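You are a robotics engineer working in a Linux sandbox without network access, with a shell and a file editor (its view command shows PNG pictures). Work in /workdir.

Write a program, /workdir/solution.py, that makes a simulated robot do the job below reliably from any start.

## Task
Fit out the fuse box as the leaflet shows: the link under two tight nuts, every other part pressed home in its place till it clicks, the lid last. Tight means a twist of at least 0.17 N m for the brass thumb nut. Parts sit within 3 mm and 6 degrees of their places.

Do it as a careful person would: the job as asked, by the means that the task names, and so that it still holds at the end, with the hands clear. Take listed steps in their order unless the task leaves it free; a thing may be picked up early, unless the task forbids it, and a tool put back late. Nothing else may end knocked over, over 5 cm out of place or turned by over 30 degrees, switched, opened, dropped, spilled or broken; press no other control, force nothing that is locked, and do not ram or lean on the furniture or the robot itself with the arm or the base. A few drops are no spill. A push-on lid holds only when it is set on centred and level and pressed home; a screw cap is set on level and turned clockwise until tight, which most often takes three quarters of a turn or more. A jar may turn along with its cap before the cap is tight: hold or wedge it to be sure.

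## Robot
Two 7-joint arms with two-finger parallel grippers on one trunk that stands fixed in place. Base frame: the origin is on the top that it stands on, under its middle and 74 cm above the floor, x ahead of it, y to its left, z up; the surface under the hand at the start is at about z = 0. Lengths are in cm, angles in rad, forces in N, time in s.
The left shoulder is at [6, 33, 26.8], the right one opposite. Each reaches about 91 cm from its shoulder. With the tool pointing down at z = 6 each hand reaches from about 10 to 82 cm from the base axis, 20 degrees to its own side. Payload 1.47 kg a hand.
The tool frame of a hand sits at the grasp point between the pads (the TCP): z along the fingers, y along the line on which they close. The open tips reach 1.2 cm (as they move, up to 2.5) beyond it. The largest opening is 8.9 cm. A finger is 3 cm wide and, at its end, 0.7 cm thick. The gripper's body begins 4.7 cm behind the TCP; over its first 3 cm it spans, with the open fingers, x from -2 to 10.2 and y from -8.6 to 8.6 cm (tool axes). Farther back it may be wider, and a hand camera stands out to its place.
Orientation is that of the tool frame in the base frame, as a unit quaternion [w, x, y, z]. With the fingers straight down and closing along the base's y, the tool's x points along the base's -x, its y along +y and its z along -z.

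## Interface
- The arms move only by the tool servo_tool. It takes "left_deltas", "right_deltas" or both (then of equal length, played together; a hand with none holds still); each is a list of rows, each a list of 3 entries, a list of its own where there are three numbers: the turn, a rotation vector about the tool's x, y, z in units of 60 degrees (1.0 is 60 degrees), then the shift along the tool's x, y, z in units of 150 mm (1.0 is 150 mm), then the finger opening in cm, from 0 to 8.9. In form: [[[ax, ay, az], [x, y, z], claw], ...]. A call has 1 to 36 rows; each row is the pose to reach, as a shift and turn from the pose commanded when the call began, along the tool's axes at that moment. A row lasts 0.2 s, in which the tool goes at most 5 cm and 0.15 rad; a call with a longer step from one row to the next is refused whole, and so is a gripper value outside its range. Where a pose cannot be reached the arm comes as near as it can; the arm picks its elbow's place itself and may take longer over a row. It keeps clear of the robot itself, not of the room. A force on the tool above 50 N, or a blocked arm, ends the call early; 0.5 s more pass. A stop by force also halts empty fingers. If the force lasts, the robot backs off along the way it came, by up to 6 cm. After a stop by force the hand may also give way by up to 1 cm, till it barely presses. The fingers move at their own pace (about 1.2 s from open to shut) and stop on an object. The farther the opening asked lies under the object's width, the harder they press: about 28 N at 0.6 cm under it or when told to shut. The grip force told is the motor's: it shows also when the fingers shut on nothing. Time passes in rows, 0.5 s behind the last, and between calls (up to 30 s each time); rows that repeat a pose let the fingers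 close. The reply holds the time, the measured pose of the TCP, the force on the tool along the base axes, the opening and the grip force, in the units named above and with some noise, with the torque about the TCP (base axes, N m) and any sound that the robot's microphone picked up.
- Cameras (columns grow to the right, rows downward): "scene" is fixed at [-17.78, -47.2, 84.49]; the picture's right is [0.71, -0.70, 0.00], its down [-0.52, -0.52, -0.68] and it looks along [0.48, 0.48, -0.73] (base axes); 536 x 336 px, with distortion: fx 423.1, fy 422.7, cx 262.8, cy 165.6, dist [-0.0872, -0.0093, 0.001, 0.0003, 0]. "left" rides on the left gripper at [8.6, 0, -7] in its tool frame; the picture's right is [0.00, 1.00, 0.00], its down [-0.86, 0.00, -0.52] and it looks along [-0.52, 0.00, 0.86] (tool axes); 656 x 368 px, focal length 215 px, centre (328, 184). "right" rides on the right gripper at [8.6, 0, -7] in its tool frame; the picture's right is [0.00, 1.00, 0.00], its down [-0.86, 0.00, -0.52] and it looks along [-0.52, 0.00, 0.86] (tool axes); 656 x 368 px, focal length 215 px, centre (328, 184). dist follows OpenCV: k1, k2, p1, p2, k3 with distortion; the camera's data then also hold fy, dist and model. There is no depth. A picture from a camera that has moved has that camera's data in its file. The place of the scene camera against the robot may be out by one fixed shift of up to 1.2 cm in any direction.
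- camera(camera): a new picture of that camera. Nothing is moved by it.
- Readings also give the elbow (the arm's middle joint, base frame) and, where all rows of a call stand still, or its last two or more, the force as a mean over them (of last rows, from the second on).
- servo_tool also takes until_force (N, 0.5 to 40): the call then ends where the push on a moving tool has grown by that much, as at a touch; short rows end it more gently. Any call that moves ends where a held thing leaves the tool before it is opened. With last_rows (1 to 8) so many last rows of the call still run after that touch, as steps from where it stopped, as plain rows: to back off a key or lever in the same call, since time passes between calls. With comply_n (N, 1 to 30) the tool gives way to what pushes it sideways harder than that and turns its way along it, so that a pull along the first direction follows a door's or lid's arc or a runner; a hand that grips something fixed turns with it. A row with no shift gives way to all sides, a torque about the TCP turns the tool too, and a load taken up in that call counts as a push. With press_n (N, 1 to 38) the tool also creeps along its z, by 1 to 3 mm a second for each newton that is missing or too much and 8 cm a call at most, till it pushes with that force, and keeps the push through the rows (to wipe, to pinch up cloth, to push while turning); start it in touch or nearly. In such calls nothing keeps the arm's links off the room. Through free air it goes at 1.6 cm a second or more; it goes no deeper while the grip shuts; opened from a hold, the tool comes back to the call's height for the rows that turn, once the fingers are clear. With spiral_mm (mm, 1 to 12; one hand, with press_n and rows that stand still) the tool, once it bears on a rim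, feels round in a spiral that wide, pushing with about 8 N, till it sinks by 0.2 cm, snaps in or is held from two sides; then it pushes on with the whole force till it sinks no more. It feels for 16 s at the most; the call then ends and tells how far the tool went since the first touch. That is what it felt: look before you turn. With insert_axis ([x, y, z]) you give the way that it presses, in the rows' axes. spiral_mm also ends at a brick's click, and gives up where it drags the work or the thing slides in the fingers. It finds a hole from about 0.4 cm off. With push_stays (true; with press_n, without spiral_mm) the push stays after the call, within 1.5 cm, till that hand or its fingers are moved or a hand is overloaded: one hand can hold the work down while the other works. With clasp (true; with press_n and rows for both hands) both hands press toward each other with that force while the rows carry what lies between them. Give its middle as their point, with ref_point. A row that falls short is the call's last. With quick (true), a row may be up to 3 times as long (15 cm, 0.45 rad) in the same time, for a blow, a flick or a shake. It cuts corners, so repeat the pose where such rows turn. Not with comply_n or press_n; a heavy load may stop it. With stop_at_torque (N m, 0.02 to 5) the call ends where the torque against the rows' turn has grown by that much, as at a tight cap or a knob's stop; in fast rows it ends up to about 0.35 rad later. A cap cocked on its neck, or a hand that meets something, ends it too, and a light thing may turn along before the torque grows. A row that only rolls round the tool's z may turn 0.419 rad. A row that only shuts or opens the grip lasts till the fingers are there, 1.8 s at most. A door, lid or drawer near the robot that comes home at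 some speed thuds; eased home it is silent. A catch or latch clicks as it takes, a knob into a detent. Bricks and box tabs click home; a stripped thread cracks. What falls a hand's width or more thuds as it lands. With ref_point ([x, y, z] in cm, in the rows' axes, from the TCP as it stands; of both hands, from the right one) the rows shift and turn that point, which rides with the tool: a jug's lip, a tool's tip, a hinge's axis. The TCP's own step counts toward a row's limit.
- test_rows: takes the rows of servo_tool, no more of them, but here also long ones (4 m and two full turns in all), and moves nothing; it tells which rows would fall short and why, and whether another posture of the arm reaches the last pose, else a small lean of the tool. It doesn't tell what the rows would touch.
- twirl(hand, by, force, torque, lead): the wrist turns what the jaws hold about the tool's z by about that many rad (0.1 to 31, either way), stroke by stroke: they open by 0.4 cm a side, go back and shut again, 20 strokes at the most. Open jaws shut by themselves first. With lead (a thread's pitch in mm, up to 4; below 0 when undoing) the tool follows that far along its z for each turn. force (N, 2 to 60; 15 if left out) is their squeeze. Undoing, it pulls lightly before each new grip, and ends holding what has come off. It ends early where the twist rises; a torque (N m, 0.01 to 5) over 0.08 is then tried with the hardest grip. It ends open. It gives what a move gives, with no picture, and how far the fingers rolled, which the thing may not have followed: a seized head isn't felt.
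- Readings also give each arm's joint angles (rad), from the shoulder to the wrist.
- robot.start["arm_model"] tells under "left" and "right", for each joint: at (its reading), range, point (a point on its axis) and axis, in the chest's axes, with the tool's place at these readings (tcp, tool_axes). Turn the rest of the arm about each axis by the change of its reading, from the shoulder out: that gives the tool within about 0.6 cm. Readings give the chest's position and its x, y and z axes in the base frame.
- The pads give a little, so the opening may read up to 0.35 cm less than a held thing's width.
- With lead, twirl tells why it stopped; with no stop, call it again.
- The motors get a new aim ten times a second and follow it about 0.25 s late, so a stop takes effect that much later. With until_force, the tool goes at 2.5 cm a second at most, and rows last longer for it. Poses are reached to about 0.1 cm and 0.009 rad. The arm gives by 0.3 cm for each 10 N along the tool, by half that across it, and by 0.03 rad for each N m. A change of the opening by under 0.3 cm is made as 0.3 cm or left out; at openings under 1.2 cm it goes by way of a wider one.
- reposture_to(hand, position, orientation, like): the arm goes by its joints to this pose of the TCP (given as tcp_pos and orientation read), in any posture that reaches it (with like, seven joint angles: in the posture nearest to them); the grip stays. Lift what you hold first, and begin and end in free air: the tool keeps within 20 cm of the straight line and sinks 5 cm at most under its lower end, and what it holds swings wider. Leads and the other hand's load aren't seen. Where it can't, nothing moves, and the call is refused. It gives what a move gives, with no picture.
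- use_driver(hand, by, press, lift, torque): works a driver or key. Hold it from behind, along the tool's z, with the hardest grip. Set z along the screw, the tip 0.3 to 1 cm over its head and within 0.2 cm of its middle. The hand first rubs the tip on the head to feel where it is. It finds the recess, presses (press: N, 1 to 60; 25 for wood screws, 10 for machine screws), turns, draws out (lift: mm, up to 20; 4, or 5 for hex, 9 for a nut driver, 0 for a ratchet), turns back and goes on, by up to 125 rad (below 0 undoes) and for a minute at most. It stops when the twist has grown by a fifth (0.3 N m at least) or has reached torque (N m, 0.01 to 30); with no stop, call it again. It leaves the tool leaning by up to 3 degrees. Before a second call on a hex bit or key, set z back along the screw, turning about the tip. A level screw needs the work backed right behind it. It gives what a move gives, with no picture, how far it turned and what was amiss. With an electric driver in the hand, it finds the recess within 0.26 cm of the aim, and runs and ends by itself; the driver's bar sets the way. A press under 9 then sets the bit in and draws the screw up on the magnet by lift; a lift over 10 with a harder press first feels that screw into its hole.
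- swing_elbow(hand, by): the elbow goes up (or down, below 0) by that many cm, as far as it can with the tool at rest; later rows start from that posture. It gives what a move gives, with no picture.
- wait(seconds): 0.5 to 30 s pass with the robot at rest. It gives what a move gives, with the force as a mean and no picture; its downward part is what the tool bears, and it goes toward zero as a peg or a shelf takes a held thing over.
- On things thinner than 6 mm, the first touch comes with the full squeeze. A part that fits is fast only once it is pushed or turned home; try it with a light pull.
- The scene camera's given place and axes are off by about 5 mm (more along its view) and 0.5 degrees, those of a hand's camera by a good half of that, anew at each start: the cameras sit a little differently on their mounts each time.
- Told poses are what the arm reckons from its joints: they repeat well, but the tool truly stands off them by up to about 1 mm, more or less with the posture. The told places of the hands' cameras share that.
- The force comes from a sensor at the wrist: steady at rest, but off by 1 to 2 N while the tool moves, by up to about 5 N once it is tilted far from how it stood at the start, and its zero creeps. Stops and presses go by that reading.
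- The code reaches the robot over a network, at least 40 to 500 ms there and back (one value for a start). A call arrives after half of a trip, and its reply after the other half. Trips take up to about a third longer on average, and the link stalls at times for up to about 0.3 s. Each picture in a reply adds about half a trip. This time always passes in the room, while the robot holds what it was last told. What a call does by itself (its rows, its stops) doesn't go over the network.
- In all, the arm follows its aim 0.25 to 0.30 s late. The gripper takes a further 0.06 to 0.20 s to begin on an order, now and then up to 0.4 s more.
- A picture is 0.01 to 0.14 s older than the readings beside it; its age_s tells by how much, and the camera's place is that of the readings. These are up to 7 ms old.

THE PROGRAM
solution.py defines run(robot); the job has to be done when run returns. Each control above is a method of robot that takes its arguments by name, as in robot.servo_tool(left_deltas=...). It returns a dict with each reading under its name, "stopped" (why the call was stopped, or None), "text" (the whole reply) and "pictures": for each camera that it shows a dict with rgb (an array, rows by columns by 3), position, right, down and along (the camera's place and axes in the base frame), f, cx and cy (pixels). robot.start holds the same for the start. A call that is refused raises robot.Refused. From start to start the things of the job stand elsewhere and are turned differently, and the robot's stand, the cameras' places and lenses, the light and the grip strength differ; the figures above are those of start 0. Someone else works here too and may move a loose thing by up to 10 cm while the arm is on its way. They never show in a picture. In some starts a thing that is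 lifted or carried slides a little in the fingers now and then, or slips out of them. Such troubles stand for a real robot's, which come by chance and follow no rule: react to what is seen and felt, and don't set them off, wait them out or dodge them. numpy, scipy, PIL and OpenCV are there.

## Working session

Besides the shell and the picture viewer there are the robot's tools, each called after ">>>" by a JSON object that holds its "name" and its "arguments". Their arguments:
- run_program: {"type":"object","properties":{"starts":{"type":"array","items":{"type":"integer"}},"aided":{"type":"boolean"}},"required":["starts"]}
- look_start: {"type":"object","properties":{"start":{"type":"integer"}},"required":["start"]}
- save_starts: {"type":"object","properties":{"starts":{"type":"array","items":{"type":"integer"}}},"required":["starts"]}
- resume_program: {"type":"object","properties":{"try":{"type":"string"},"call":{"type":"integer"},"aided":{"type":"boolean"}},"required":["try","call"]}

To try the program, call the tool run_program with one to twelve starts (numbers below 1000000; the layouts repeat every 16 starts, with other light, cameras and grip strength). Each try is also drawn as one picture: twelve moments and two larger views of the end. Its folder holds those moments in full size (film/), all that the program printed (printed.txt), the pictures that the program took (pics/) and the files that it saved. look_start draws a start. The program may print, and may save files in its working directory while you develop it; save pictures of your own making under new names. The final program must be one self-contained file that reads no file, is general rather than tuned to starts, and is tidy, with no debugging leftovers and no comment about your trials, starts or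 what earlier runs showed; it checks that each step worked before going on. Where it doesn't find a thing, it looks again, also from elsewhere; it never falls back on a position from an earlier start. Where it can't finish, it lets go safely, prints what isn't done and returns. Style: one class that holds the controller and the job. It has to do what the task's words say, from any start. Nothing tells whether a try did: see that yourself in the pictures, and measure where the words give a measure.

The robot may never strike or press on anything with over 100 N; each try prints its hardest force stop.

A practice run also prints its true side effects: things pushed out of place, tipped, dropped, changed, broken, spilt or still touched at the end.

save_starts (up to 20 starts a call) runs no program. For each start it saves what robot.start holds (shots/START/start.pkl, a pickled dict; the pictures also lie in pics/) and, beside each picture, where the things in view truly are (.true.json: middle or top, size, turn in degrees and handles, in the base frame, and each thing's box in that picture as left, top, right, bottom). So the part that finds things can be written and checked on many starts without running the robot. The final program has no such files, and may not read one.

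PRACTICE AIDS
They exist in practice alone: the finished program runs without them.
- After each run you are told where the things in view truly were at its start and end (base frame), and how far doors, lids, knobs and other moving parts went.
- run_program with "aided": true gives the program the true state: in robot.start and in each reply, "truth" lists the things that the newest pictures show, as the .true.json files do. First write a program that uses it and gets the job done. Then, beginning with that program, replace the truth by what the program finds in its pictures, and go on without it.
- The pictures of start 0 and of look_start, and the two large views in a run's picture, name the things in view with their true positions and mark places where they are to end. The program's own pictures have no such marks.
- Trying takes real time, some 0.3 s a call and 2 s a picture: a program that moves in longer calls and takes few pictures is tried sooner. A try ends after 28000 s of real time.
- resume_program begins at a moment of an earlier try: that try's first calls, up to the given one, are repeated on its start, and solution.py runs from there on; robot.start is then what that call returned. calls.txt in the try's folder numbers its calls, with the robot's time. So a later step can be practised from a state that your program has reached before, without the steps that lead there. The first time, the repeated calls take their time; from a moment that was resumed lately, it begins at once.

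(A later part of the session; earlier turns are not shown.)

```bash
cd /workdir && cat src/f_look.py; cat dev/x_dev.py dev/x_run.py dev/x_exp.py
```

```text
    # ---- looking

    def view_from(self, hand, target, most_strain=3.0):
        """A picture from that tool pose, or None if the hand can't get there."""
        angles = self.reach(hand, target)
        if angles is None or strain(angles) > most_strain:
            return None
        try:
            self.travel(hand, target)
        except NoWay:
            return None
        return self.picture(hand)

    def view_of(self, hand, spot, distance, yaws, slants=(25, 40)):
        """A picture of a spot from the first of these sides that the hand can see it from, or None."""
        screens = self.fixtures + ROBOT_SOLIDS + self.hand_model(OTHER[hand])
        screens = [solid for solid in screens if clearance(spot[None], [solid])[0] > 0]
        for most_strain, farther, slant, yaw in itertools.product((0.8, 3.0), (0, 7), slants, yaws):
            target = looking_at(spot, distance + farther, yaw, slant)
            if not hidden(spot[None], (target @ CAMERA)[:3, 3], screens)[0]:
                view = self.view_from(hand, target, most_strain)
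                if view is not None:
                    return view
        return None

    def find_box(self):
        views = []
        for x, y, slant in ((34, 20, 18), (32, 34, 10), (30, 14, 30)):
            for hand in HANDS:
                view = self.view_from(hand, looking_at((x, y * SIDE[hand], 0), 38, 0, slant))
                views += [view] if view else []
            self.box = locate_box(views) if views else None
            if self.box is not None:
                return views
        raise Setback("the fuse box isn't to be seen")

    def find_fixtures(self, views):
        """Place the box, the wall, the racks and the leaflet among the things to keep clear of."""
        self.fixtures, self.markings = moved(BOX_SOLIDS + [WALL], self.box), moved(BOX_MARKINGS, self.box)
        self.racks = []
        for model, usual in RACKS:
            frame = locate_fixture(model, self.box @ usual, views, self.scenery(), (7, 8))
            self.racks.append(SimpleNamespace(shape=model, pose=frame))
            solids = moved(model.solids, frame)
            self.fixtures += solids[:1]
            self.markings += solids[1:]
        model, usual = LEAFLET
        self.fixtures += moved([LEAFLET_STAND], locate_fixture(model, self.box @ usual, views, self.scenery(), (5, 15)))

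    def calibrate(self):
        """Look at the box from all sides to learn its place and how each camera sits on its hand."""
        views = []
        for hand in HANDS:
            self.park(OTHER[hand])
            for yaw, slant, distance in ((0, 20, 27), (0, 25, 18), (90, 25, 18), (180, 25, 18), (270, 20, 19),
                                         (180, 8, 22)):
                view = self.view_from(hand, self.box @ looking_at((0, 0, FLOOR), distance, yaw * SIDE[hand], slant))
                views += [view] if view else []
        for reach in (1.12, 0.48):
            sightings = [measure_slots(view, self.box, reach) for view in views]
            counts = [sum(len(slots) for view, (slots, _) in zip(views, sightings) if view.hand == hand) for hand in HANDS]
            if min(counts) < 30:
                raise Setback("too few of the box's slots are seen to calibrate the cameras")
            self.box, self.mount, self.bias, miss = solve_mounts(views, sightings, self.box)
        self.aim = dict.fromkeys(HANDS)
        if miss > 0.5:
            raise Setback("the pictures of the box don't agree")
        return views

    def overview(self, spots, distance=30, yaws=(0, 180, 90, 270)):
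        """Pictures from above some spots on the table."""
        views = []
        for hand in sorted(HANDS, key=self.is_parked):
            mine = [spot for spot in spots if nearest_hand(spot) == hand]
            if mine:
                self.park(OTHER[hand])
            views += [self.view_of(hand, np.array([x, y, 1.0]), distance, yaws[::1 if x > 20 else -1], (15, 30))
                      for x, y in mine]
        return [view for view in views if view]

    def table_spots(self, offset=0.0):
        x, y = self.box[:2, 3]
        return [(spot_x, y + side + offset) for side in (-38, -13, 13, 38) for spot_x in (x + 14, x - 6, 12)]

    def missing(self):
        """The kinds still to be fitted whose places aren't known."""
        kinds = [step.kind for step in self.todo if step not in self.threaded]
        for thing in self.loose + [held for held in self.held.values() if held]:
            if thing.kind in kinds:
                kinds.remove(thing.kind)
        return kinds

    def spot_things(self, views, spot=None, reach=0.0):
        """Add what the views show of the missing things, all over the table or within reach of a spot."""
        x, y = self.box[:2, 3]
        grid = (level_grid(shift((x + 33) / 2, y), (x + 39) / 2, 55, 0.4) if spot is None
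                else level_grid(shift(*spot[:2]), reach, reach, 0.4))
        if self.missing() and len(views) > 1:
            found = detect(views, self.scenery(), self.racks, self.missing(), grid, self.loose + self.seated, self.mistakes)
            self.note("spotted", [(thing.kind, thing.middle.round(1).tolist(), round(thing.merit, 2)) for thing in found] if len(found) < 4 else len(found), "missing", len(self.missing()) - len(found))
            self.loose += found

    def survey(self):
        """Get to know the bench: the box, the cameras, the fixtures and the loose things."""
        views = self.find_box()
        self.find_fixtures(views)
        views = self.calibrate()[::2] + self.overview(self.table_spots())
        self.find_fixtures(views)
        self.spot_things(views)
        self.note("survey", self.box[:3, 3], "missing", self.missing())
        return True

    def search(self, kind, attempt):
        """Look for what is missing: first about where it was last, then all over and from other sides."""
        spot, self.last_seen = self.last_seen, None
        distance = 37 if kind == "lid" else 26
        if spot is not None and self.missing():
            x, y = spot[:2]
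            self.spot_things(self.overview([(x + dx, y + dy) for dx, dy in ((0, -7), (-5, 7), (5, 7))], distance), spot, 26)
        if self.missing():
            yaws = (0, 180, 90, 270) if attempt % 2 else (90, 270, 0, 180)
            self.spot_things(self.overview(self.table_spots(6 * (attempt % 3 - 1)), distance, yaws))
        if not any(thing.kind == kind for thing in self.loose):
            self.mistakes = []
            raise Setback(f"no {kind} is to be seen")

    def review(self, target, views):
        """Fit a thing and its neighbours anew to close views; gives the thing as it is now."""
        for thing in [other for other in self.loose if other is not target and other.kind != "lid"
                      and np.linalg.norm(other.middle - target.middle) < 7]:
            if all(sees(view, thing.middle + 0.5 * Z, self.scenery(thing)) for view in views):
                fresh = examine(thing.kind, views, self.scenery(thing), thing.middle, reach=0.6, guesses=[thing.pose])
                if fresh.merit > CLEAR:
                    self.loose[self.loose.index(thing)] = fresh
        self.loose.remove(target)
        kinds = [kind for kind in PALE if any(step.kind == kind for step in self.todo)] if target.kind in PALE else [target.kind]
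        fresh = max((examine(kind, views, self.scenery(), target.middle, guesses=[target.pose] * (kind == target.kind))
                     for kind in kinds), key=lambda thing: thing.merit)
        latest = np.prod(Fitter(fresh.shape, views[-1:], self.scenery(), fresh.middle).merits(fresh.pose))
        self.note("review", target.kind, fresh.kind, fresh.merit, latest, fresh.middle, fresh.pose[2, :3])
        if min(fresh.merit, 1.4 * latest) < (FAINT if fresh.kind in PALE else CLEAR):
            self.last_seen = target.middle
            self.mistakes.append(target)
            raise Setback(f"the {target.kind} isn't where it was seen")
        if fresh.kind != target.kind:
            self.loose = [thing for thing in self.loose if thing.kind != fresh.kind] + [fresh]
            raise Setback(f"what looked like the {target.kind} is the {fresh.kind}")
        if fresh.kind == "nut" and abs(fresh.pose[2, 2]) > 0.7 and shows_collar(views, fresh.pose):
            fresh.pose = fresh.pose @ NUT_OVER
        fresh.reviewed = True
        self.loose.append(fresh)
        self.spot_things(views, fresh.middle, 7)
        return fresh

    def inspect(self, thing):
        """Take a close look at a thing from two sides."""
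        hand = nearest_hand(thing.middle)
        self.park(OTHER[hand])
        views = [self.view_of(hand, thing.middle, 17 + thing.shape.size.max() / 2, yaws)
                 for yaws in ((90, 45, 135, 0), (270, 225, 315, 180))]
        thing.reviewed = True
        if all(views):
            self.review(thing, views)

    def side_view(self, hand):
        """A picture by the other hand of what a hand holds, taken across the sight of its own camera, or None."""
        tool, model = self.tool(hand), self.held[hand].shape
        spot = place(tool @ self.held[hand].pose, (0, 0, model.size[2] - 0.4)) - min(2.5, model.size[0] / 2) * tool[:3, 0]
        yaws = sorted(heading(tool) + np.array([90, -90, 125, -125, 160, -160, 60, -60]),
                      key=lambda yaw: -np.cos(np.radians(yaw - 70 * SIDE[hand])))
        return self.view_of(OTHER[hand], spot, 18 + model.size.max() / 2, yaws, (60, 68, 50))

    def measure_held(self, hand, side_view):
        """Learn from a hand's own camera and a side view how its part sits between the pads."""
        held, tool = self.held[hand], self.tool(hand)
        views = [self.picture(hand), side_view]
        for view in views:
            view.open[:] = 1
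        frame = tool @ held.pose
        known = self.scenery() + [solid for each in HANDS for solid in self.hand_model(each)[:8]]
        fitter = Fitter(held.shape, views, known, place(frame, held.shape.middle))
        along, across, down = tool[:3, :3].T
        may_roll = held.shape.round and held.use == "pass"
        shifts = [np.r_[way, 0, 0, 0] for way in (0.2 * along, 0.04 * across, 0.2 * down)]
        turns = [np.r_[0, 0, 0, way] for way in [0.07 * across] + [0.12 * frame[:3, 2]] * may_roll]
        freedom = np.array(shifts + turns)
        found = max((fitter.refine(frame, freedom * scale, 3) for scale in (0.5, 1, 2, 2)), key=first)[1]
        if held.use == "pass":
            rolls = range(-84, 85, 12) if may_roll else held.shape.rolls
            found = max((fitter.refine(found @ turn(Z, roll), freedom * 0.4) for roll in rolls), key=first)[1]
        change = inverse(tool @ shift(*held.middle)) @ found @ inverse(held.pose) @ shift(*held.middle)
        self.note("held", held.kind, fitter.score(found), fitter.score(frame), fitter.merits(found), change[:3, 3], np.degrees(rotation_vector(change)), self.robot.near(shift(*place(found, held.shape.middle)), tool, place(found, held.shape.middle)))
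        self.dump("held", hand, held, views, known, tool)
        if np.prod(fitter.merits(found)) > 0.1:
            held.pose = inverse(tool) @ found

    def note(self, *items):
        import numpy as np
        np.set_printoptions(precision=2,suppress=True,linewidth=200)
        f=lambda x: f'{x:.2f}' if isinstance(x,float) else str(np.array(x)) if isinstance(x,tuple) and x and isinstance(x[0],float) else str(x)
        print(f'[{self.robot.count} t{self.readings.get("time",0):.0f}]',*map(f,items),file=self.log,flush=True)

    def dump(self, name, *items):
        import pickle
        def slim(x):
            if isinstance(x,list): return [slim(y) for y in x]
            if isinstance(x,Thing): return (x.kind,x.pose)
            if hasattr(x,'rgb'): return {k:v for k,v in vars(x).items() if k not in('tone','open','maps')}|{'white':self.white[x.hand]}
            return x
        pickle.dump(slim(list(items)),open(f'{name}_{self.robot.count:04d}.pkl','wb'))

    def save(self):
        import pickle
        d={k:v for k,v in vars(self).items() if k not in('robot','log','readings','picture','threaded')}
        for k in('loose','seated','mistakes'): d[k]=[(t.kind,t.pose,t.merit) for t in d[k]]
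        d['held']={h:t and (t.kind,t.pose,t.width,t.use) for h,t in d['held'].items()}
        allsteps=[s for g in LEAFLET_STEPS for s in g]; d['todo']=[i for i,s in enumerate(allsteps) if any(s is t for t in d['todo'])]
        pickle.dump(d,open(f'state_{self.robot.count:04d}.pkl','wb'))

    def load(self,path):
        import pickle
        d=pickle.load(open(path,'rb')); allsteps=[s for g in LEAFLET_STEPS for s in g]
        for k in('loose','seated','mistakes'): d[k]=[Thing(*t) for t in d[k]]
        d['held']={h:t and Held(*t) for h,t in d['held'].items()}; d['todo']=[allsteps[i] for i in d['todo']]
        vars(self).update(d)


class Counting:
    def __init__(s,robot,count=0):
        s.r=robot; s.Refused=robot.Refused; s.start=robot.start; s.count=count; s.truth=[]; s.cf=open('calls.pkl','wb')
    def near(s,T,tool=None,p=None):
        t=min(s.truth,key=lambda t:np.linalg.norm(np.array(t['centre'])-T[:3,3]),default=None)
        if tool is not None: return t and ('err',((p-t['centre'])@tool[:3,:3]).round(2).tolist(),t['tilt'])
        return t and (t['name'],t['centre'],t['yaw'],t['tilt'])
    def __getattr__(s,n):
        def f(**k):
            try: r=getattr(s.r,n)(**k)
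            except s.Refused as e:
                s.job.note('REFUSED',n,str(e)[:200],k.get('hand'),k.get('position')); raise
            s.count+=1
            import pickle; pickle.dump((s.count,n,k,{a:b for a,b in r.items() if a not in('pictures','truth')},dict(s.job.aim),dict(s.job.bias)),s.cf); s.cf.flush()
            if 'truth' in r and n=='camera': s.truth=r['truth']
            if r.get('stopped') and not('as was asked' in r['stopped'] or 'amount asked' in r['stopped']): s.job.note('STOPPED',n,r['stopped'])
            return r
        return f


def dev_job(robot,state=None):
    import pickle
    R=Counting(robot,int(state[-8:-4]) if state else 0)
    if state: R.start={**pickle.load(open('/workdir/shots/0/start.pkl','rb')),**robot.start}
    j=FuseBoxJob(R); j.log=open('log.txt','w'); R.job=j
    plain=j.picture; vf=open('views.pkl','wb')
    def picture(hand):
        v=plain(hand); v.n=R.count
        pickle.dump({k:x for k,x in vars(v).items() if k not in('tone','open','maps','rgb')}|{'white':j.white[hand],'truth':R.truth},vf); vf.flush()
        return v
    j.picture=picture
    if state: j.load(state)
    return j


def run(robot):
    dev_job(robot).run()
def run(robot):
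    j=dev_job(robot,'/workdir/runs/032_start78/state_1018.pkl')
    step=j.todo[0]
    def drop(DROP):
        hand=[h for h in HANDS if j.held[h]][0]
        j.hover_over(hand,step,5)
        j.travel(hand,shift(*DROP[:3])@j.box@step.seat@turn(Z,DROP[3])@inverse(j.held[hand].pose))
        j.held[hand]=None; j.grip(hand,4); j.last_seen=j.tool(hand)[:3,3]; j.note('DROPPED',DROP); j.recover()
    for DROP in ((0.4,0.3,5,3),(-3,-14,7,-30),(-6,2,7,60),(0,0,5,0),(8,-3,7,10)):
        for _ in range(8):
            if any(j.held.values()): break
            j.try_to(j.advance,step)
        else: break
        j.try_to(drop,DROP)
    j.work(); j.finish()
```

```bash
cd /workdir && sed -n 1,290p src/g_work.py
```

```text
    # ---- picking up

    def failures_at(self, thing):
        return [failed for failed in self.failed_grasps if np.linalg.norm(failed[1][:3, 3] - thing.middle) < 4]

    def in_rack(self, thing):
        return any(clearance(place(inverse(rack.pose), thing.middle)[None] * (1, 1, 0), [rack.shape.hull])[0] < 0
                   for rack in self.racks)

    def plan_grasp(self, thing, step=None, hands=HANDS, near=None, without=()):
        """The best grasp of a thing for a step (without one: only to move it), or None.

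        A grasp near to a given tool pose is preferred, and those that have failed are shunned.
        """
        pins_hidden = thing.kind == "flasher" and thing.pose[2, 2] < -0.8
        if pins_hidden and self.in_rack(thing):
            thing.pose, pins_hidden = axes(thing.pose[:3, 2], self.racks[1].pose[:3, 0], thing.pose[:3, 3]), False
        solids, best = self.obstacles(thing, *without), None
        failed = self.failures_at(thing)
        bulks = {hand: self.parked_bulk(OTHER[hand]) for hand in hands}
        setting = {hand: self.best_seat(hand, step, top_grip(thing.shape))[0] if step else np.inf for hand in HANDS}
        for grasp in grasps(thing, solids + KEEP_OUT):
            if best is not None and grasp.cost + 0.3 > best.cost:
                break
            for hand in () if pins_hidden and grasp.use == "set" else hands:
                onward = {"set": setting[hand], "pass": setting[OTHER[hand]], "move": 0.0}[grasp.use]
                cost = grasp.cost + min(onward, MOVING) + abs(thing.middle[1] - 33 * SIDE[hand]) / 60
                for other, tool in failed:
                    alike = (np.abs(np.diag(tool[:3, :3].T @ grasp.tool[:3, :3])) > 0.97).all()
                    cost += 2 * alike + (other == hand) * (0.5 + 2 * within(grasp.tool, tool, 1.5, 10))
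                cost += 0.7 * (near is not None and not within(grasp.tool, near, 3.0, 25.0))
                for back in (0, 7):
                    if cost < (best.cost if best else np.inf):
                        angles = self.posture(hand, grasp.tool @ shift(z=-back))
                        things, own = (-1, -1) if angles is None else self.arm_room(
                            hand, angles, body_spheres(grasp.opening), solids, bulks[hand])
                        cost += np.inf if things < 0.2 or own < 0.3 else 1.5 * max(0.0, 2.5 - own) + strain(angles)
                if cost < (best.cost if best else np.inf):
                    use = grasp.use if onward < MOVING else "move"
                    best = SimpleNamespace(**{**vars(grasp), "cost": cost, "hand": hand, "use": use})
        return best

    def best_grasp(self, things, step=None):
        """The cheapest grasp of any of the things, with that thing; None if there is none."""
        plans = [(self.plan_grasp(thing, step), thing) for thing in things]
        return min((plan for plan in plans if plan[0]), key=lambda plan: plan[0].cost, default=None)

    def on_box(self, thing):
        x, y, z = place(inverse(self.box), thing.middle)
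        return abs(x) < 8 and abs(y) < 11 and z > 3.3

    def fetch(self, step):
        """Pick up a thing for a step, or else make room for that; what has fallen onto the box goes first."""
        things = ([thing for thing in self.loose if self.on_box(thing)][:1]
                  or [thing for thing in self.loose if thing.kind == step.kind])
        step = step if things[0].kind == step.kind else None
        grasp, thing = self.best_grasp(things, step) or (None, things[0])
        if grasp and grasp.cost < AWKWARD and len(self.failures_at(thing)) < 3:
            return self.pick(grasp, thing, step)
        if not thing.reviewed:
            return self.inspect(thing)
        near = [other for other in self.loose if other is not thing and len(self.failures_at(other)) < 3
                and clearance(thing.middle[None], moved([other.shape.hull], other.pose))[0] < 4.5]
        neighbour = near and self.plan_grasp(thing, without=near) and self.best_grasp(near)
        if neighbour:
            return self.pick(*neighbour)
        drag = self.plan_drag(thing)
        if drag:
            return self.drag(thing, *drag)
        if grasp:
            return self.pick(grasp, thing, step)
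        self.loose.remove(thing)
        self.last_seen = thing.middle
        raise Setback(f"the {thing.kind} lies where it can't be got at")

    def pick(self, grasp, thing, step=None):
        """Take a thing after a close look."""
        hand = grasp.hand
        self.park(OTHER[hand])
        self.failed_grasps.append((hand, grasp.tool))
        self.grip(hand, WIDE if thing.kind == "lid" else grasp.opening)
        view = self.view_of(hand, thing.middle, 27 if thing.kind == "lid" else 16,
                            heading(grasp.tool) + np.array([90, -90, 135, -135, 180, 55, -55]))
        views = [view] if view else []
        for _ in range(3):
            hover = grasp.tool @ shift(z=-7)
            self.travel(hand, hover)
            views = views[-2:] + [self.picture(hand)]
            self.failed_grasps.pop()
            thing = self.review(thing, views)
            grasp = self.plan_grasp(thing, step, [hand], grasp.tool)
            if grasp is None:
                raise Setback(f"the {hand} hand can't grip the {thing.kind}")
            self.failed_grasps.append((hand, grasp.tool))
            if within(grasp.tool @ shift(z=-7), hover, 3.0, 25.0):
                break
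        self.note("grasp", thing.kind, hand, grasp.use, grasp.cost, grasp.opening, grasp.tool[:3, 3], grasp.tool[:3, 2])
        self.claw[hand] = grasp.opening
        self.travel(hand, grasp.tool @ shift(z=-7))
        self.move(hand, grasp.tool @ shift(z=-3.2), 2.0, until_force=12)
        self.move(hand, grasp.tool, 0.5, until_force=7)
        planned = top_grip(thing.shape) if thing.kind == "nut" and grasp.use == "set" else grasp.grip
        self.loose.remove(thing)
        self.last_seen = thing.middle
        self.mistakes += [thing] * int(thing.merit < CLEAR)
        self.take(hand, thing, planned, grasp.width, grasp.use)
        self.follow(hand, line(grasp.tool, shift(z=2) @ grasp.tool, 0.7) + line(shift(z=2) @ grasp.tool, hover, 3.0))
        self.failed_grasps.pop()

    def take(self, hand, thing, grip, width, use):
        """Close the fingers on a thing; the pads centre and square it."""
        self.grip(hand, max(0.0, width - 1.2))
        self.note("closed", self.opening(hand), self.force(hand), self.readings[hand + "_gripper_force"])
        if abs(self.opening(hand) - width) > 0.35:
            raise Setback(f"the {thing.kind} isn't between the pads of the {hand} hand")
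        miss = place(inverse(self.tool(hand)), thing.middle) - place(inverse(grip), thing.shape.middle)
        self.held[hand] = Held(thing.kind, shift(*miss * (1, 0, 1)) @ inverse(grip), self.opening(hand), use)

    def let_go(self, hand, slack, back):
        """Open the fingers a little and draw back along them."""
        self.held[hand] = None
        self.grip(hand, min(WIDE, self.opening(hand) + slack))
        self.glide(hand, self.tool(hand) @ shift(z=-back), 1.5)

    def plan_drag(self, thing):
        """The hand, its pose on a thing's top and the shift that draws the thing farthest into the open."""
        body = place(thing.pose, thing.shape.solids[0].corners)
        top = np.r_[body.mean(0)[:2], body[:, 2].max()]
        cloud = place(thing.pose, thing.shape.faces[:, :3])
        cloud = cloud[cloud[:, 2] > min(cloud[:, 2].min() + 0.7, body[:, 2].mean())]
        solids = self.obstacles(thing)
        taller = moved(KEEP_OUT, shift(z=-3.1)) + ROBOT_SOLIDS + [solid for solid in solids if solid.corners[:, 2].max() > cloud[:, 2].min()]
        least, ways = min(0.0, clearance(cloud, taller).min()) - 0.15, []
        for angle in range(0, 360, 15):
            for way in np.outer(np.arange(0.5, 7.1, 0.5), turn(Z, angle)[:3, 0]):
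                if clearance(cloud + way, taller).min() < least:
                    break
                if np.linalg.norm(way) > 1.2:
                    room = min(4.0, clearance((body.mean(0) + way)[None], taller)[0])
                    ways.append((0.1 * np.linalg.norm(way) - room, way))
        for (_, way), hand, yaw, pitch in itertools.product(
                sorted(ways, key=first)[:20], sorted(HANDS, key=lambda hand: hand != nearest_hand(top)),
                range(0, 360, 30), (0, 25, -25)):
            tool = upright(top, yaw, pitch) @ shift(np.sign(pitch) * PAD, 0, -tip_reach(0.0))
            if all(hand_room(shift(*share * way) @ tool, (0.0,), solids) > 0.05 for share in np.linspace(0, 1, 5)) and all(
                    self.reach(hand, end, -0.3, self.parked_bulk(OTHER[hand])) is not None
                    for end in (shift(z=6) @ tool, shift(*way) @ shift(z=1) @ tool)):
                return hand, tool, way
        return None

    def drag(self, thing, hand, tool, way):
        """Draw a thing that can't be gripped into the open, with the shut fingers resting on it."""
        self.note("drag", thing.kind, thing.middle, hand, way, tool[:3, 2])
        self.failed_grasps, self.last_seen = [], thing.middle
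        self.park(OTHER[hand])
        self.grip(hand, 0.0)
        self.travel(hand, shift(z=6) @ tool)
        self.loose.remove(thing)
        self.move(hand, shift(z=1.2) @ tool, 2.0, until_force=8)
        self.glide(hand, shift(z=-0.8) @ tool, 0.1, until_force=3)
        self.aim[hand] = None
        self.glide(hand, shift(*way) @ self.tool(hand), 0.15, press_n=4, comply_n=9, insert_axis=(-tool[2, :3]).tolist())
        self.aim[hand] = None
        self.note("dragged", self.tool(hand)[:3, 3] - tool[:3, 3], self.force(hand), self.readings["stopped"])
        self.last_seen = self.tool(hand)[:3, 3]
        self.move(hand, shift(z=5) @ self.tool(hand))

    def free_spots(self, model):
        """Spots on the table for laying a part down, the best first."""
        spots = level_grid(shift(32, self.box[1, 3], 0.4), 18, 40, 2.0).reshape(-1, 3)
        room = clearance(spots, self.obstacles() + ROBOT_SOLIDS) - np.linalg.norm(model.size[:2]) / 2
        costs = (np.hypot(spots[:, 0] - 24, spots[:, 1] - np.clip(spots[:, 1], -12, 12)) + 12 * np.maximum(0, 5.5 - room)
                 + 5 * np.maximum(0, 27 - np.hypot(spots[:, 0] - 6, np.abs(spots[:, 1]) - 33)))
        return spots[np.argsort(costs)[:40]] * (1, 1, 0)

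    def laying_poses(self, hand):
        """Tool poses that bring what a hand holds onto a free spot, turned so that it's easier to take."""
        held, bulk = self.held[hand], self.parked_bulk(OTHER[hand])
        fingers = hand_spheres(round(min(WIDE, held.width + 1.2), 1))
        spots = self.free_spots(held.shape)
        for _, pitch in laying_pitches(held.kind, inverse(held.pose))[:6]:
            tool = upright((0, 0, 0), 0, pitch)
            spheres = carried(tool, fingers)
            lowest = min(place(tool @ held.pose, held.shape.faces[:, :3])[:, 2].min() + 0.15,
                         (spheres[:, 2] - spheres[:, 3]).min() - 0.08)
            tool = shift(*-place(tool, held.middle)[:2], -lowest) @ tool
            for spot, yaw in itertools.product(spots, range(0, 360, 45)):
                laid = shift(*spot) @ turn(Z, yaw) @ tool
                postures = (self.reach(hand, frame, margin, bulk) for frame, margin in (
                    (shift(z=1.2) @ laid, 0.1), (shift(z=7) @ laid, 1.0), (shift(z=2) @ laid @ shift(z=-6), 0.5)))
                if all(angles is not None and strain(angles) < 0.3 for angles in postures):
                    yield laid

    def put_aside(self, hand):
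        """Lay what a hand holds on a free spot of the table."""
        held = self.held[hand]
        self.park(OTHER[hand])
        for tool in itertools.islice(self.laying_poses(hand), 0, 30, 5):
            with contextlib.suppress(NoWay):
                self.travel(hand, shift(z=7) @ tool)
                self.move(hand, shift(z=1.2) @ tool, 2.0)
                break
        else:
            raise Setback(f"there is no free spot for the {held.kind}")
        self.glide(hand, tool, 0.25, until_force=4)
        frame = self.tool(hand) @ held.pose
        rest = levelled(held.shape, frame)
        self.note("aside", held.kind, frame[:3, 3], tool[:3, 2], gap(frame, rest))
        self.loose.append(Thing(held.kind, rest))
        self.let_go(hand, 1.2, 6)

    # ---- passing a part to the other hand

    def meeting(self, giver):
        """Where the hands can meet: the part's pose, and the taking hand's grip on it."""
        taker, held = OTHER[giver], self.held[giver]
        grip = inverse(held.pose)
        turns = taking_spins(held.shape, grip, self.opening(giver) + 0.1) or (0, 180)
        inward = axes(grip[:3, 2] + Z, Z - grip[:3, 2])
        spots = [(x, y, z) for z in (10, 13, 17) for x in (21, 25) for y in (0, 6, -6)]
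        bulks = {hand: self.parked_bulk(OTHER[hand]) for hand in HANDS}
        for spot, tilt, lean, spin in itertools.product(spots, (30, 45), (0, 15, -15), turns):
            frame = shift(*spot) @ turn(Y, tilt) @ turn(X, lean) @ axes(-Z, Y * SIDE[giver]) @ inverse(inward)
            take = top_grip(held.shape, spin)
            postures = (self.reach(hand, frame @ tool @ shift(z=-back), 2.0, bulks[hand])
                        for hand, tool in ((giver, grip), (taker, take)) for back in (0, 9))
            if all(angles is not None and strain(angles) < 0.2 for angles in postures):
                return frame, take
        raise Setback(f"the hands can't meet to pass the {held.kind}")

    def hand_over(self, giver):
        taker, held = OTHER[giver], self.held[giver]
        self.park(taker)
        frame, grip = self.meeting(giver)
        self.travel(giver, frame @ inverse(held.pose))
        self.grip(taker, hold_width(held.shape) + 1.3)
        self.travel(taker, frame @ grip @ shift(z=-9))
        self.measure_held(giver, self.picture(taker))
        if gap(frame, self.tool(giver) @ held.pose)[1] > 20:
            raise Setback(f"the {held.kind} sits turned in the {giver} hand")
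        frame = self.tool(giver) @ held.pose
        self.move(taker, frame @ grip @ shift(z=-2.5), 2.0)
        self.move(taker, frame @ grip, 0.5, until_force=6)
        self.take(taker, Thing(held.kind, frame), grip, hold_width(held.shape), "set")
        self.let_go(giver, 1.2, 6)

    # ---- setting parts in

    def best_seat(self, hand, step, grip):
        """The cost for a hand of setting in a part with that grip, and the seat turned the better way round."""
        options, bulk = [(np.inf, None)], self.parked_bulk(OTHER[hand])
        for spin in (0, 180):
            seat = self.box @ step.seat @ turn(Z, spin)
            postures = [self.reach(hand, shift(z=up) @ seat @ grip, -9, bulk) for up in (0, 5)]
            if all(angles is not None for angles in postures):
                options.append((strain(postures[0]) + abs(postures[0][6]) / 10, seat))
        return min(options, key=first)

    def hover_over(self, hand, step, height):
        """Bring the held part over its place; gives its seat, turned as it will go in."""
        held = self.held[hand]
        seat = self.best_seat(hand, step, inverse(held.pose))[1]
        if seat is None:
            raise Setback(f"the {hand} hand can't reach the place of the {held.kind}")
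        self.park(OTHER[hand])
        self.travel(hand, shift(z=height) @ seat @ inverse(held.pose))
        view = self.side_view(hand) if held.kind != "nut" else None
        if view:
            self.measure_held(hand, view)
        return seat

    def height(self, hand, seat):
        """How far the held part stands over its seat."""
        return (self.tool(hand) @ self.held[hand].pose)[2, 3] - seat[2, 3]

    def lower(self, hand, seat, height, force, step=0.2):
        self.glide(hand, shift(z=height) @ seat @ inverse(self.held[hand].pose), step, until_force=force)
        self.note("lower", force, self.height(hand, seat), self.force(hand), self.readings.get("heard"), str(self.readings["stopped"])[:17])
        return self.height(hand, seat)

    def press(self, hand, force, rows=8, **options):
        """Push straight down with a force; the hand gives way to the sides, so that pins don't jam."""
        self.aim[hand] = None
        self.stand(hand, rows, press_n=force, insert_axis=(-self.tool(hand)[2, :3]).tolist(),
                   **(options or {"comply_n": 1.5}))
        self.note("press", force, options, self.tool(hand)[:3, 3], self.force(hand), self.readings.get("heard"))

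    def ease_off(self, hand):
        self.press(hand, 1, 6, comply_n=1)
```

```bash
cd /workdir && sed -n 290,560p src/g_work.py
```

```text
    def feel_for_hole(self, hand, seat, height, force):
        """Start anew from over the seat and feel round for the opening; gives the height that the part gets to."""
        self.ease_off(hand)
        self.move(hand, shift(z=0.6) @ self.tool(hand))
        self.lower(hand, seat, height + 0.6, 6)
        self.lower(hand, seat, height - 0.4, 3)
        self.press(hand, force, 2, spiral_mm=5)
        self.note("spiral", self.height(hand, seat), self.readings["stopped"])
        return self.height(hand, seat)

    def plug_in(self, hand, step):
        """Find the socket with the part's pins, and push the part home till it clicks."""
        seat = self.hover_over(hand, step, 5.0 if step.kind == "lid" else 3.0)
        self.clicked = False
        self.lower(hand, seat, 1.8, 6, 0.7)
        self.lower(hand, seat, 0.6, 5)
        height = self.height(hand, seat)
        if height < 1.6:
            self.press(hand, 14, 6)
            height = self.height(hand, seat)
        self.note("gate", height)
        if height > 1.6 or height > 0.78 and self.feel_for_hole(hand, seat, 1.1, 12) > 0.8:
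            self.ease_off(hand)
            self.last_seen = seat[:3, 3]
            raise Setback(f"the {step.kind} doesn't go into its place")
        if not self.clicked:
            self.press(hand, 28)
        self.ease_off(hand)
        self.note("pressed", self.height(hand, seat), self.clicked)
        self.let_go(hand, 0.7, 4)
        if not self.clicked:
            self.push_home(hand, step, seat)

    def push_home(self, hand, step, seat):
        """Push on the top of a part that stands in its socket, with the fingers shut."""
        top = axes(-Z, self.tool(hand)[:3, 0], seat[:3, 3] + tip_reach(0.0) * Z)
        self.last_seen = seat[:3, 3]
        self.grip(hand, 0.0)
        self.move(hand, shift(z=1.5) @ top)
        self.glide(hand, top, 0.2, until_force=5)
        self.press(hand, 36, 12)
        self.note("pushed", self.tool(hand)[2, 3] - top[2, 3], self.clicked)
        self.glide(hand, shift(z=5) @ self.tool(hand))
        if not self.clicked:
            raise Setback(f"the {step.kind} didn't click home")

    def is_caught(self, hand):
        """Whether a stud stops the held part both ways when it's pushed gently to the sides."""
        start = self.tool(hand)
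        for side in (1, -1):
            free = self.glide(hand, start @ shift(0.7 * side), 0.12, until_force=3.5)
            self.note("wiggle", free, (inverse(start) @ self.tool(hand))[:3, 3], self.force(hand))
            self.glide(hand, start, 0.3)
            if free:
                return False
        return True

    def slip_on(self, hand, step, rest):
        """Lower a part over the studs till it rests at that height over its seat; gives the seat."""
        seat = self.hover_over(hand, step, 3.3)
        self.lower(hand, seat, 2.1, 5, 0.7)
        height = self.lower(hand, seat, rest - 0.6, 4)
        if height > rest + 0.25:
            self.feel_for_hole(hand, seat, height, 6)
            self.ease_off(hand)
        if self.height(hand, seat) > rest + 0.6 or not self.is_caught(hand):
            self.held[hand].setbacks += 1
            raise Setback(f"the {step.kind} doesn't slip onto its stud")
        return seat

    def lay_link(self, hand, step):
        self.slip_on(hand, step, 0.0)
        self.let_go(hand, 0.8, 5)

    def screw_on(self, hand, step):
        """Slip a nut onto its stud and spin it down for as long as it stands over the link's body."""
        seat = self.slip_on(hand, step, 0.55)
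        self.held[hand], self.threaded[step] = None, hand
        self.grip(hand, NUT + 0.8)
        self.move(hand, shift(*seat[:2, 3], seat[2, 3] + 2.5) @ axes(-Z, self.tool(hand)[:3, 0]), 0.5)
        self.aim[hand] = None
        self.call("twirl", hand=hand, by=14.5, force=15)
        self.note("twirl", self.tool(hand)[:3, 3], self.opening(hand), self.readings["text"][-60:].replace("\n", " "))
        self.grip(hand, NUT + 0.9)
        self.move(hand, shift(z=2.5) @ self.tool(hand))

    def turning_cost(self, hand, tool):
        """How awkward it is for a hand to swing to and fro about an upright tool pose."""
        postures = [self.reach(hand, tool @ turn(Z, angle), -9, self.parked_bulk(OTHER[hand])) for angle in (SWING, -SWING)]
        return sum(9.0 if angles is None else abs(angles[6]) for angles in postures)

    def tighten(self, hand, step):
        """Turn a nut home in short strokes, with the pads set off so that they miss the link's body."""
        top = (self.box @ step.seat)[:3, 3]
        away = unit(top - place(self.box, (*np.mean(STUDS, axis=0), top[2])))
        frames = [axes(-Z, sign * away, away + tip_reach(NUT) * Z) for sign in (1, -1)]
        start = min(frames, key=lambda frame: self.turning_cost(hand, shift(*top) @ frame))

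        def at(angle, height=-1.0):
            return shift(*top) @ turn(Z, angle) @ shift(z=height) @ start

        def twist():
            """The torque on the hand about the stud."""
            return self.readings[hand + "_moment"][2] + np.cross(self.tool(hand)[:3, 3] - top, self.force(hand))[2] / 100

        def centre():
            """Shut pads stand evenly about the stud, which tells where it truly is."""
            tool = self.tool(hand)
            top[:] += 0.4 * tool[:3, 1] * (tool[:3, 1] @ (tool[:3, 3] - top))

        def lost(what):
            del self.threaded[step]
            self.last_seen = top
            return Setback(what)

        def stroke(swing, torque=None):
            """Grip anew and turn from that angle to its opposite; tells whether the twist rose to that torque."""
            now = np.degrees(rotation_vector(self.commanded(hand) @ inverse(start))[2])
            path = [self.commanded(hand)] + [at(angle) for angle in np.linspace(now, swing, 10)[1:]] + [at(swing)]
            if not self.follow(hand, path, [NUT + 0.8] * 10 + [NUT - 1.2]):
                raise Setback("the fingers have met something beside the nut")
            if abs(self.opening(hand) - NUT) > 0.4:
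                raise lost("the nut isn't on its stud")
            centre()
            options = {"stop_at_torque": max(0.05, torque - (twist() - zero))} if torque else {}
            free = self.follow(hand, [at(angle) for angle in np.linspace(swing, -swing, 12)[1:]], **options)
            self.note("stroke", swing, torque, options, free, twist() - zero, self.force(hand), top - (self.box @ step.seat)[:3, 3])
            if free:
                centre()
            return not free

        def holds():
            """Pull the nut tight as far as the pads carry; tells whether it then stands up to more than is asked."""
            stroke(SWING / 2)
            return stroke(SWING / 2, TIGHT)

        self.park(OTHER[hand])
        self.claw[hand] = NUT + 0.9
        self.travel(hand, at(0, 4.0))
        self.move(hand, at(0, 1.8))
        if not self.glide(hand, at(0), 0.4, until_force=6):
            raise lost("the fingers don't get down beside the nut")
        self.stand(hand, 4)
        zero = twist()
        if not any(stroke(SWING, 0.17) and holds() for _ in range(48)):
            raise Setback("the nut doesn't get tight")
        stroke(SWING / 2)
        self.grip(hand, NUT + 0.8)
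        self.move(hand, at(0, 1.2))
        self.grip(hand, 0.0)
        self.glide(hand, at(0, -0.5), 0.15, until_force=4)
        proud = self.tool(hand)[2, 3] - tip_reach(0.0) - top[2]
        self.note("top", proud)
        self.move(hand, at(0, 5.0))
        if proud > 0.2:
            raise Setback("the nut has jammed above the link")

    # ---- the steps in their order

    def take_stock(self, step):
        """Tells whether a nut that was thought loose stands on its stud, so that only turning it is left."""
        seat = self.box @ step.seat
        for thing in self.loose:
            if thing.kind == step.kind == "nut" and thing.pose[2, 2] < -0.9 and np.linalg.norm(
                    (thing.pose[:3, 3] - seat[:3, 3]) / (0.35, 0.35, 0.9)) < 1:
                self.loose.remove(thing)
                self.threaded[step] = min(HANDS, key=lambda hand: self.best_seat(hand, step, top_grip(thing.shape))[0])
                return True
        return False

    def advance(self, step):
        """Make the next move toward a step; tells whether the step is done."""
        hand = next((hand for hand in HANDS if self.held[hand]), None)
        if step in self.threaded:
            self.tighten(self.threaded[step], step)
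            return True
        if hand is None:
            if self.last_seen is not None or not any(thing.kind == step.kind for thing in self.loose):
                self.search(step.kind, self.setbacks)
            if not self.take_stock(step):
                self.fetch(step)
        elif self.held[hand].use == "move" or self.held[hand].kind != step.kind or self.held[hand].setbacks > 1:
            self.put_aside(hand)
        elif self.held[hand].use == "pass":
            self.hand_over(hand)
        elif step.kind == "nut":
            self.screw_on(hand, step)
        else:
            (self.lay_link if step.kind == "link" else self.plug_in)(hand, step)
            return True
        return False

    def recover(self):
        """After a setback, draw the empty hands back from things and lift what is held."""
        for hand in sorted(HANDS, key=lambda hand: self.held[hand] is not None):
            self.aim[hand] = None
            tool = self.tool(hand)
            low = room_left(carried(tool, self.load_spheres(hand)), self.obstacles() + [TABLE]) < 3
            if self.held[hand]:
                self.held[hand].setbacks += 1
                if low:
                    self.glide(hand, shift(z=4) @ tool, 1.0)
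            elif low or gap(tool, self.tool(OTHER[hand]))[0] < 8:
                self.grip(hand, min(WIDE, self.opening(hand) + 0.8 * (self.opening(hand) > self.claw[hand] + 0.2)))
                self.glide(hand, tool @ shift(z=-6), 1.5)

    def try_to(self, action, *arguments):
        """The result of an action; None after a setback, from which the hands have then drawn back."""
        try:
            return action(*arguments)
        except Exception as setback:
            self.note("SETBACK", setback if isinstance(setback, Setback) else __import__("traceback").format_exc())
            self.setbacks += 1
            with contextlib.suppress(Setback):
                self.recover()
        return None

    def fit(self, step):
        """Do one step of the leaflet, unless setbacks keep coming."""
        self.setbacks = 0
        for _ in range(36):
            if self.try_to(self.advance, step):
                self.seated.append(Thing(step.kind, self.box @ step.seat))
                self.todo.remove(step)
                self.last_seen = None
                self.save()
                return
            if self.setbacks > 9:
                return

    def set_down(self, hand):
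        """Lower what a hand holds till it touches something, and let go."""
        self.glide(hand, shift(z=-self.tool(hand)[2, 3]) @ self.tool(hand), 0.5, until_force=4)
        self.let_go(hand, 1.2, 6)

    def finish(self):
        """Lay down what is still held, take the hands away and tell what isn't done."""
        for hand in HANDS * 3:
            if self.held[hand]:
                self.try_to(self.put_aside, hand)
        for hand in HANDS:
            if self.held[hand]:
                self.try_to(self.set_down, hand)
        for hand in HANDS * 2:
            self.try_to(self.park, hand)
        print("Not done: " + ", ".join(step.kind for step in self.todo) + "." if self.todo else "All is fitted.")

    def run(self):
        if any(self.try_to(self.survey) for _ in range(3)):
            self.save()
            self.work()
        self.finish()

    def work(self):
        """Go through the leaflet; a step that fails gets a second turn at the end of its group."""
        for group in LEAFLET_STEPS:
            for step in group * 2:
                if step in self.todo:
                    self.fit(step)
            if any(step in self.todo for step in group):
                return
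```

```bash
cd /workdir && cat /tmp/a8.py; cat /tmp/a7.py; cat dev/rv.py; cat sb lg; ./lg 035 78 | tail -40
```

```text
from rv import *
np.set_printoptions(precision=2,suppress=True,linewidth=200)
def show(T,vs,j,t0): print('  ',round(T.merit,2),T.middle,T.pose[2,:3],round(heading(T.pose)),'latest',np.array(Fitter(T.shape,vs[-1:],j.scenery(),T.middle).merits(T.pose)),round(time.time()-t0,1))
j=state('033'); j.mistakes=[]; j.loose=[]
V={v.n:v for v in views('035')}; ns=sorted(V)
for a,b in ((1043,1052),(1077,1084),(1084,1090),(1165,1173),(1259,1266),(1319,1324),(1382,1388),(1597,1603)):
    vs=[V[n] for n in ns if a<=n<b]; t0=time.time(); show(examine('lid',vs,j.scenery(),np.array([35.6,13.1,6.2])),vs,j,t0)
for a,b in ((1043,1052),(1084,1090),(1090,1113),(1113,1137)):
    vs=[V[n] for n in ns if a<=n<b]; j.loose=[]; j.spot_things(vs,np.array([35,13.,10]) if len(vs)==3 else None,26)
j.loose=[]
V={v.n:v for v in views('034')}; ns=sorted(V)
for a,b in ((1046,1055),(1055,1060)):
    vs=[V[n] for n in ns if a<=n<b]; t0=time.time(); show(examine('lid',vs,j.scenery(),np.array([36.7,25.1,6.2])),vs,j,t0)
    for p in ((20,30,3),(30,-5,3),(35,10,3)): show(examine('lid',vs,j.scenery(),np.array(p,float)),vs,j,t0)
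from rv import *
V=[v for v in views(sys.argv[1]) if v.n in eval(sys.argv[2])]; print([v.n for v in V])
while len(V)<4: V.append(V[-1])
save('m',np.vstack([np.hstack([v.rgb for v in V[0:2]]),np.hstack([v.rgb for v in V[-2:]])]))
from ds import *
def unpickle_all(path):
    out=[]
    with open(path,'rb') as f:
        while True:
            try: out.append(pickle.load(f))
            except EOFError: return out
def rundir(r):
    return sorted(glob.glob(f'/workdir/runs/{r}*'))[0]
def views(r):
    d=rundir(r); pics=[(f,json.load(open(f))) for f in sorted(glob.glob(d+'/pics/*.json')) if 'true' not in f and '/000_' not in f and 'scene' not in f]
    out=[]; k=0
    for m in unpickle_all(d+'/views.pkl'):
        while k<len(pics) and np.abs(np.array(pics[k][1]['position'])-m['told'][:3,3]).max()>0.011: k+=1
        if k>=len(pics): break
        m['rgb']=np.ascontiguousarray(cv2.imread(pics[k][0][:-5]+'.png')[...,::-1]); m['file']=pics[k][0][:-5]+'.png'; k+=1
        v=fat(m); v.tone=v.rgb/v.white; out.append(v)
    return out
def state(r,n=None):
    fs=sorted(glob.glob(rundir(r)+'/state_*.pkl')); f=fs[-1] if n is None else [f for f in fs if int(f[-8:-4])<=n][-1]
    from mock import Mock
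    j=FuseBoxJob(Mock(0)); d=pickle.load(open(f,'rb')); allsteps=[s for g in LEAFLET_STEPS for s in g]
    for k in('loose','seated','mistakes'): d[k]=[Thing(*t) for t in d[k]]
    d['held']={h:t and Held(*t) for h,t in d['held'].items()}; d['todo']=[allsteps[i] for i in d['todo']]
    vars(j).update(d); j.note=lambda *a: print(*a); j.dump=lambda *a:0; j.save=lambda:0
    return j
def save(name,im): cv2.imwrite(f'/workdir/v/{name}.png',np.ascontiguousarray(im[...,::-1]))
#!/usr/bin/env bash
# ./sb RUN : setbacks of all starts
for d in runs/$1_start*; do echo "== $d $(tail -1 $d/log.txt | cut -d']' -f1)"; grep -e SETBACK -e Error -e ' drag ' $d/log.txt | sed 's/SETBACK //; s/ t[0-9]*\]/]/; s/  */ /g' | cut -c1-${W:-90} | head -${N:-22}; done
#!/usr/bin/env bash
# ./lg RUN START [from] [to] : condensed log
grep -v "lower 6\|closed\| press \|lower 5" runs/$1_start$2/log.txt | sed 's/reposture_to it found no way there; nothing moved//; s/\(\.[0-9]\)[0-9]\{4,\}/\1/g; s/  */ /g; s/; the commanded pose.*//' | awk -v a=${3:-0} -v b=${4:-99999} '{n=substr($1,2)+0; if(n>=a&&n<=b)print}' | uniq | cut -c1-${W:-150}
[1483 t3595] spotted [] missing 1
[1483 t3595] SETBACK no lid is to be seen
[1506 t3661] spotted [] missing 1
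[1506 t3661] SETBACK no lid is to be seen
[1533 t3749] spotted [('lid', [35.6, 13.1, 6.2], np.float64(0.23))] missing 0
[1540 t3791] review lid lid 0.03 0.04 [35.14 12.59 3.3 ] [-0. 0. -1.]
[1540 t3791] SETBACK the lid isn't where it was seen
[1547 t3802] spotted [] missing 1
[1573 t3861] spotted [] missing 1
[1573 t3861] SETBACK no lid is to be seen
[1596 t3925] spotted [('lid', [35.6, 13.1, 6.2], np.float64(0.2))] missing 0
[1602 t3962] review lid lid 0.00 0.00 [32.68 9.28 2.94] [-0.08 0.16 -0.98]
[1602 t3962] SETBACK the lid isn't where it was seen
[1608 t3971] spotted [] missing 1
[1631 t4023] spotted [] missing 1
[1631 t4023] SETBACK no lid is to be seen
[1663 t4118] spotted [('lid', [35.7, 13.1, 6.1], np.float64(0.21))] missing 0
[1668 t4158] review lid lid 0.01 0.01 [35.71 12.93 3.3 ] [-0. 0. -1.]
[1668 t4158] SETBACK the lid isn't where it was seen
[1674 t4168] spotted [] missing 1
[1699 t4231] spotted [] missing 1
[1699 t4231] SETBACK no lid is to be seen
[1723 t4301] spotted [('lid', [35.6, 13.1, 6.2], np.float64(0.25))] missing 0
[1728 t4339] review lid lid -0.00 -0.00 [35.48 13.27 3.3 ] [-0. 0. -1.]
[1728 t4339] SETBACK the lid isn't where it was seen
[1734 t4349] spotted [] missing 1
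[1764 t4420] spotted [] missing 1
[1764 t4420] SETBACK no lid is to be seen
[1790 t4508] spotted [] missing 1
[1790 t4508] SETBACK no lid is to be seen
[1815 t4572] spotted [] missing 1
[1815 t4572] SETBACK no lid is to be seen
[1845 t4661] spotted [] missing 1
[1845 t4661] SETBACK no lid is to be seen
[1871 t4732] spotted [('lid', [35.7, 13.0, 6.3], np.float64(0.25))] missing 0
[1878 t4764] review lid lid 0.02 0.01 [32.51 10.08 1.36] [-0.14 -0.1 -0.99]
[1878 t4764] SETBACK the lid isn't where it was seen
[1885 t4776] spotted [] missing 1
[1908 t4835] spotted [] missing 1
[1908 t4835] SETBACK no lid is to be seen
```

```bash
cd /workdir && ./py /tmp/a7.py 035 "range(1533,1541)"; ./py /tmp/a8.py
```

```text
[1533, 1538, 1540]
   0.01 [35.86 13.13  3.3 ] [-0.  0. -1.] 176 latest [0.03 0.44] 4.0
   0.04 [35.17 12.59  3.3 ] [-0.  0. -1.] 1 latest [0.08 0.49] 2.6
   0.02 [33.6  10.28  3.17] [ 0.32  0.01 -0.95] -176 latest [0.01 0.46] 4.0
   0.01 [33.24  9.53  2.99] [ 0.05  0.09 -0.99] 162 latest [0.01 0.52] 2.7
   0.05 [35.08 13.44  3.3 ] [-0.  0. -1.] 0 latest [0.07 0.57] 2.7
   0.0 [33.42  9.53  2.95] [ 0.12 -0.01 -0.99] 160 latest [0.   0.65] 2.8
   0.02 [31.65  9.24  2.68] [-0.49  0.26 -0.83] 177 latest [0.02 0.53] 2.7
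   0.03 [35.18 12.61  3.3 ] [-0.  0. -1.] 0 latest [0.07 0.47] 2.7
spotted [] missing 1
spotted [('lid', [35.6, 12.4, 6.2], np.float64(0.14))] missing 0
spotted [('lid', [35.7, 13.1, 6.3], np.float64(0.26))] missing 0
spotted [('lid', [35.6, 13.1, 6.3], np.float64(0.29))] missing 0
   0.3 [36.74 25.12  6.41] [-0.01  0.32 -0.95] 166 latest [0.2  0.76] 4.2
   0.0 [27.6  36.56  3.3 ] [-0.  0. -1.] 75 latest [0.   0.88] 7.7
   0.0 [11.09 -9.91  3.3 ] [-0.  0. -1.] 110 latest [0.   0.88] 13.5
   0.02 [33.19  7.34  2.09] [ 0.15  0.06 -0.99] -180 latest [-0.04  0.4 ] 17.5
   0.27 [36.85 25.1   6.67] [-0.    0.32 -0.95] 167 latest [0.15 0.77] 2.7
   0.0 [30.32 33.58  3.3 ] [-0.  0. -1.] 51 latest [0.01 0.86] 5.9
   0.0 [15.3  -7.25  3.3 ] [-0.  0. -1.] 147 latest [0. 0.] 10.2
   0.0 [33.13 11.36  3.3 ] [-0.  0. -1.] 175 latest [0.01 0.46] 13.3
```

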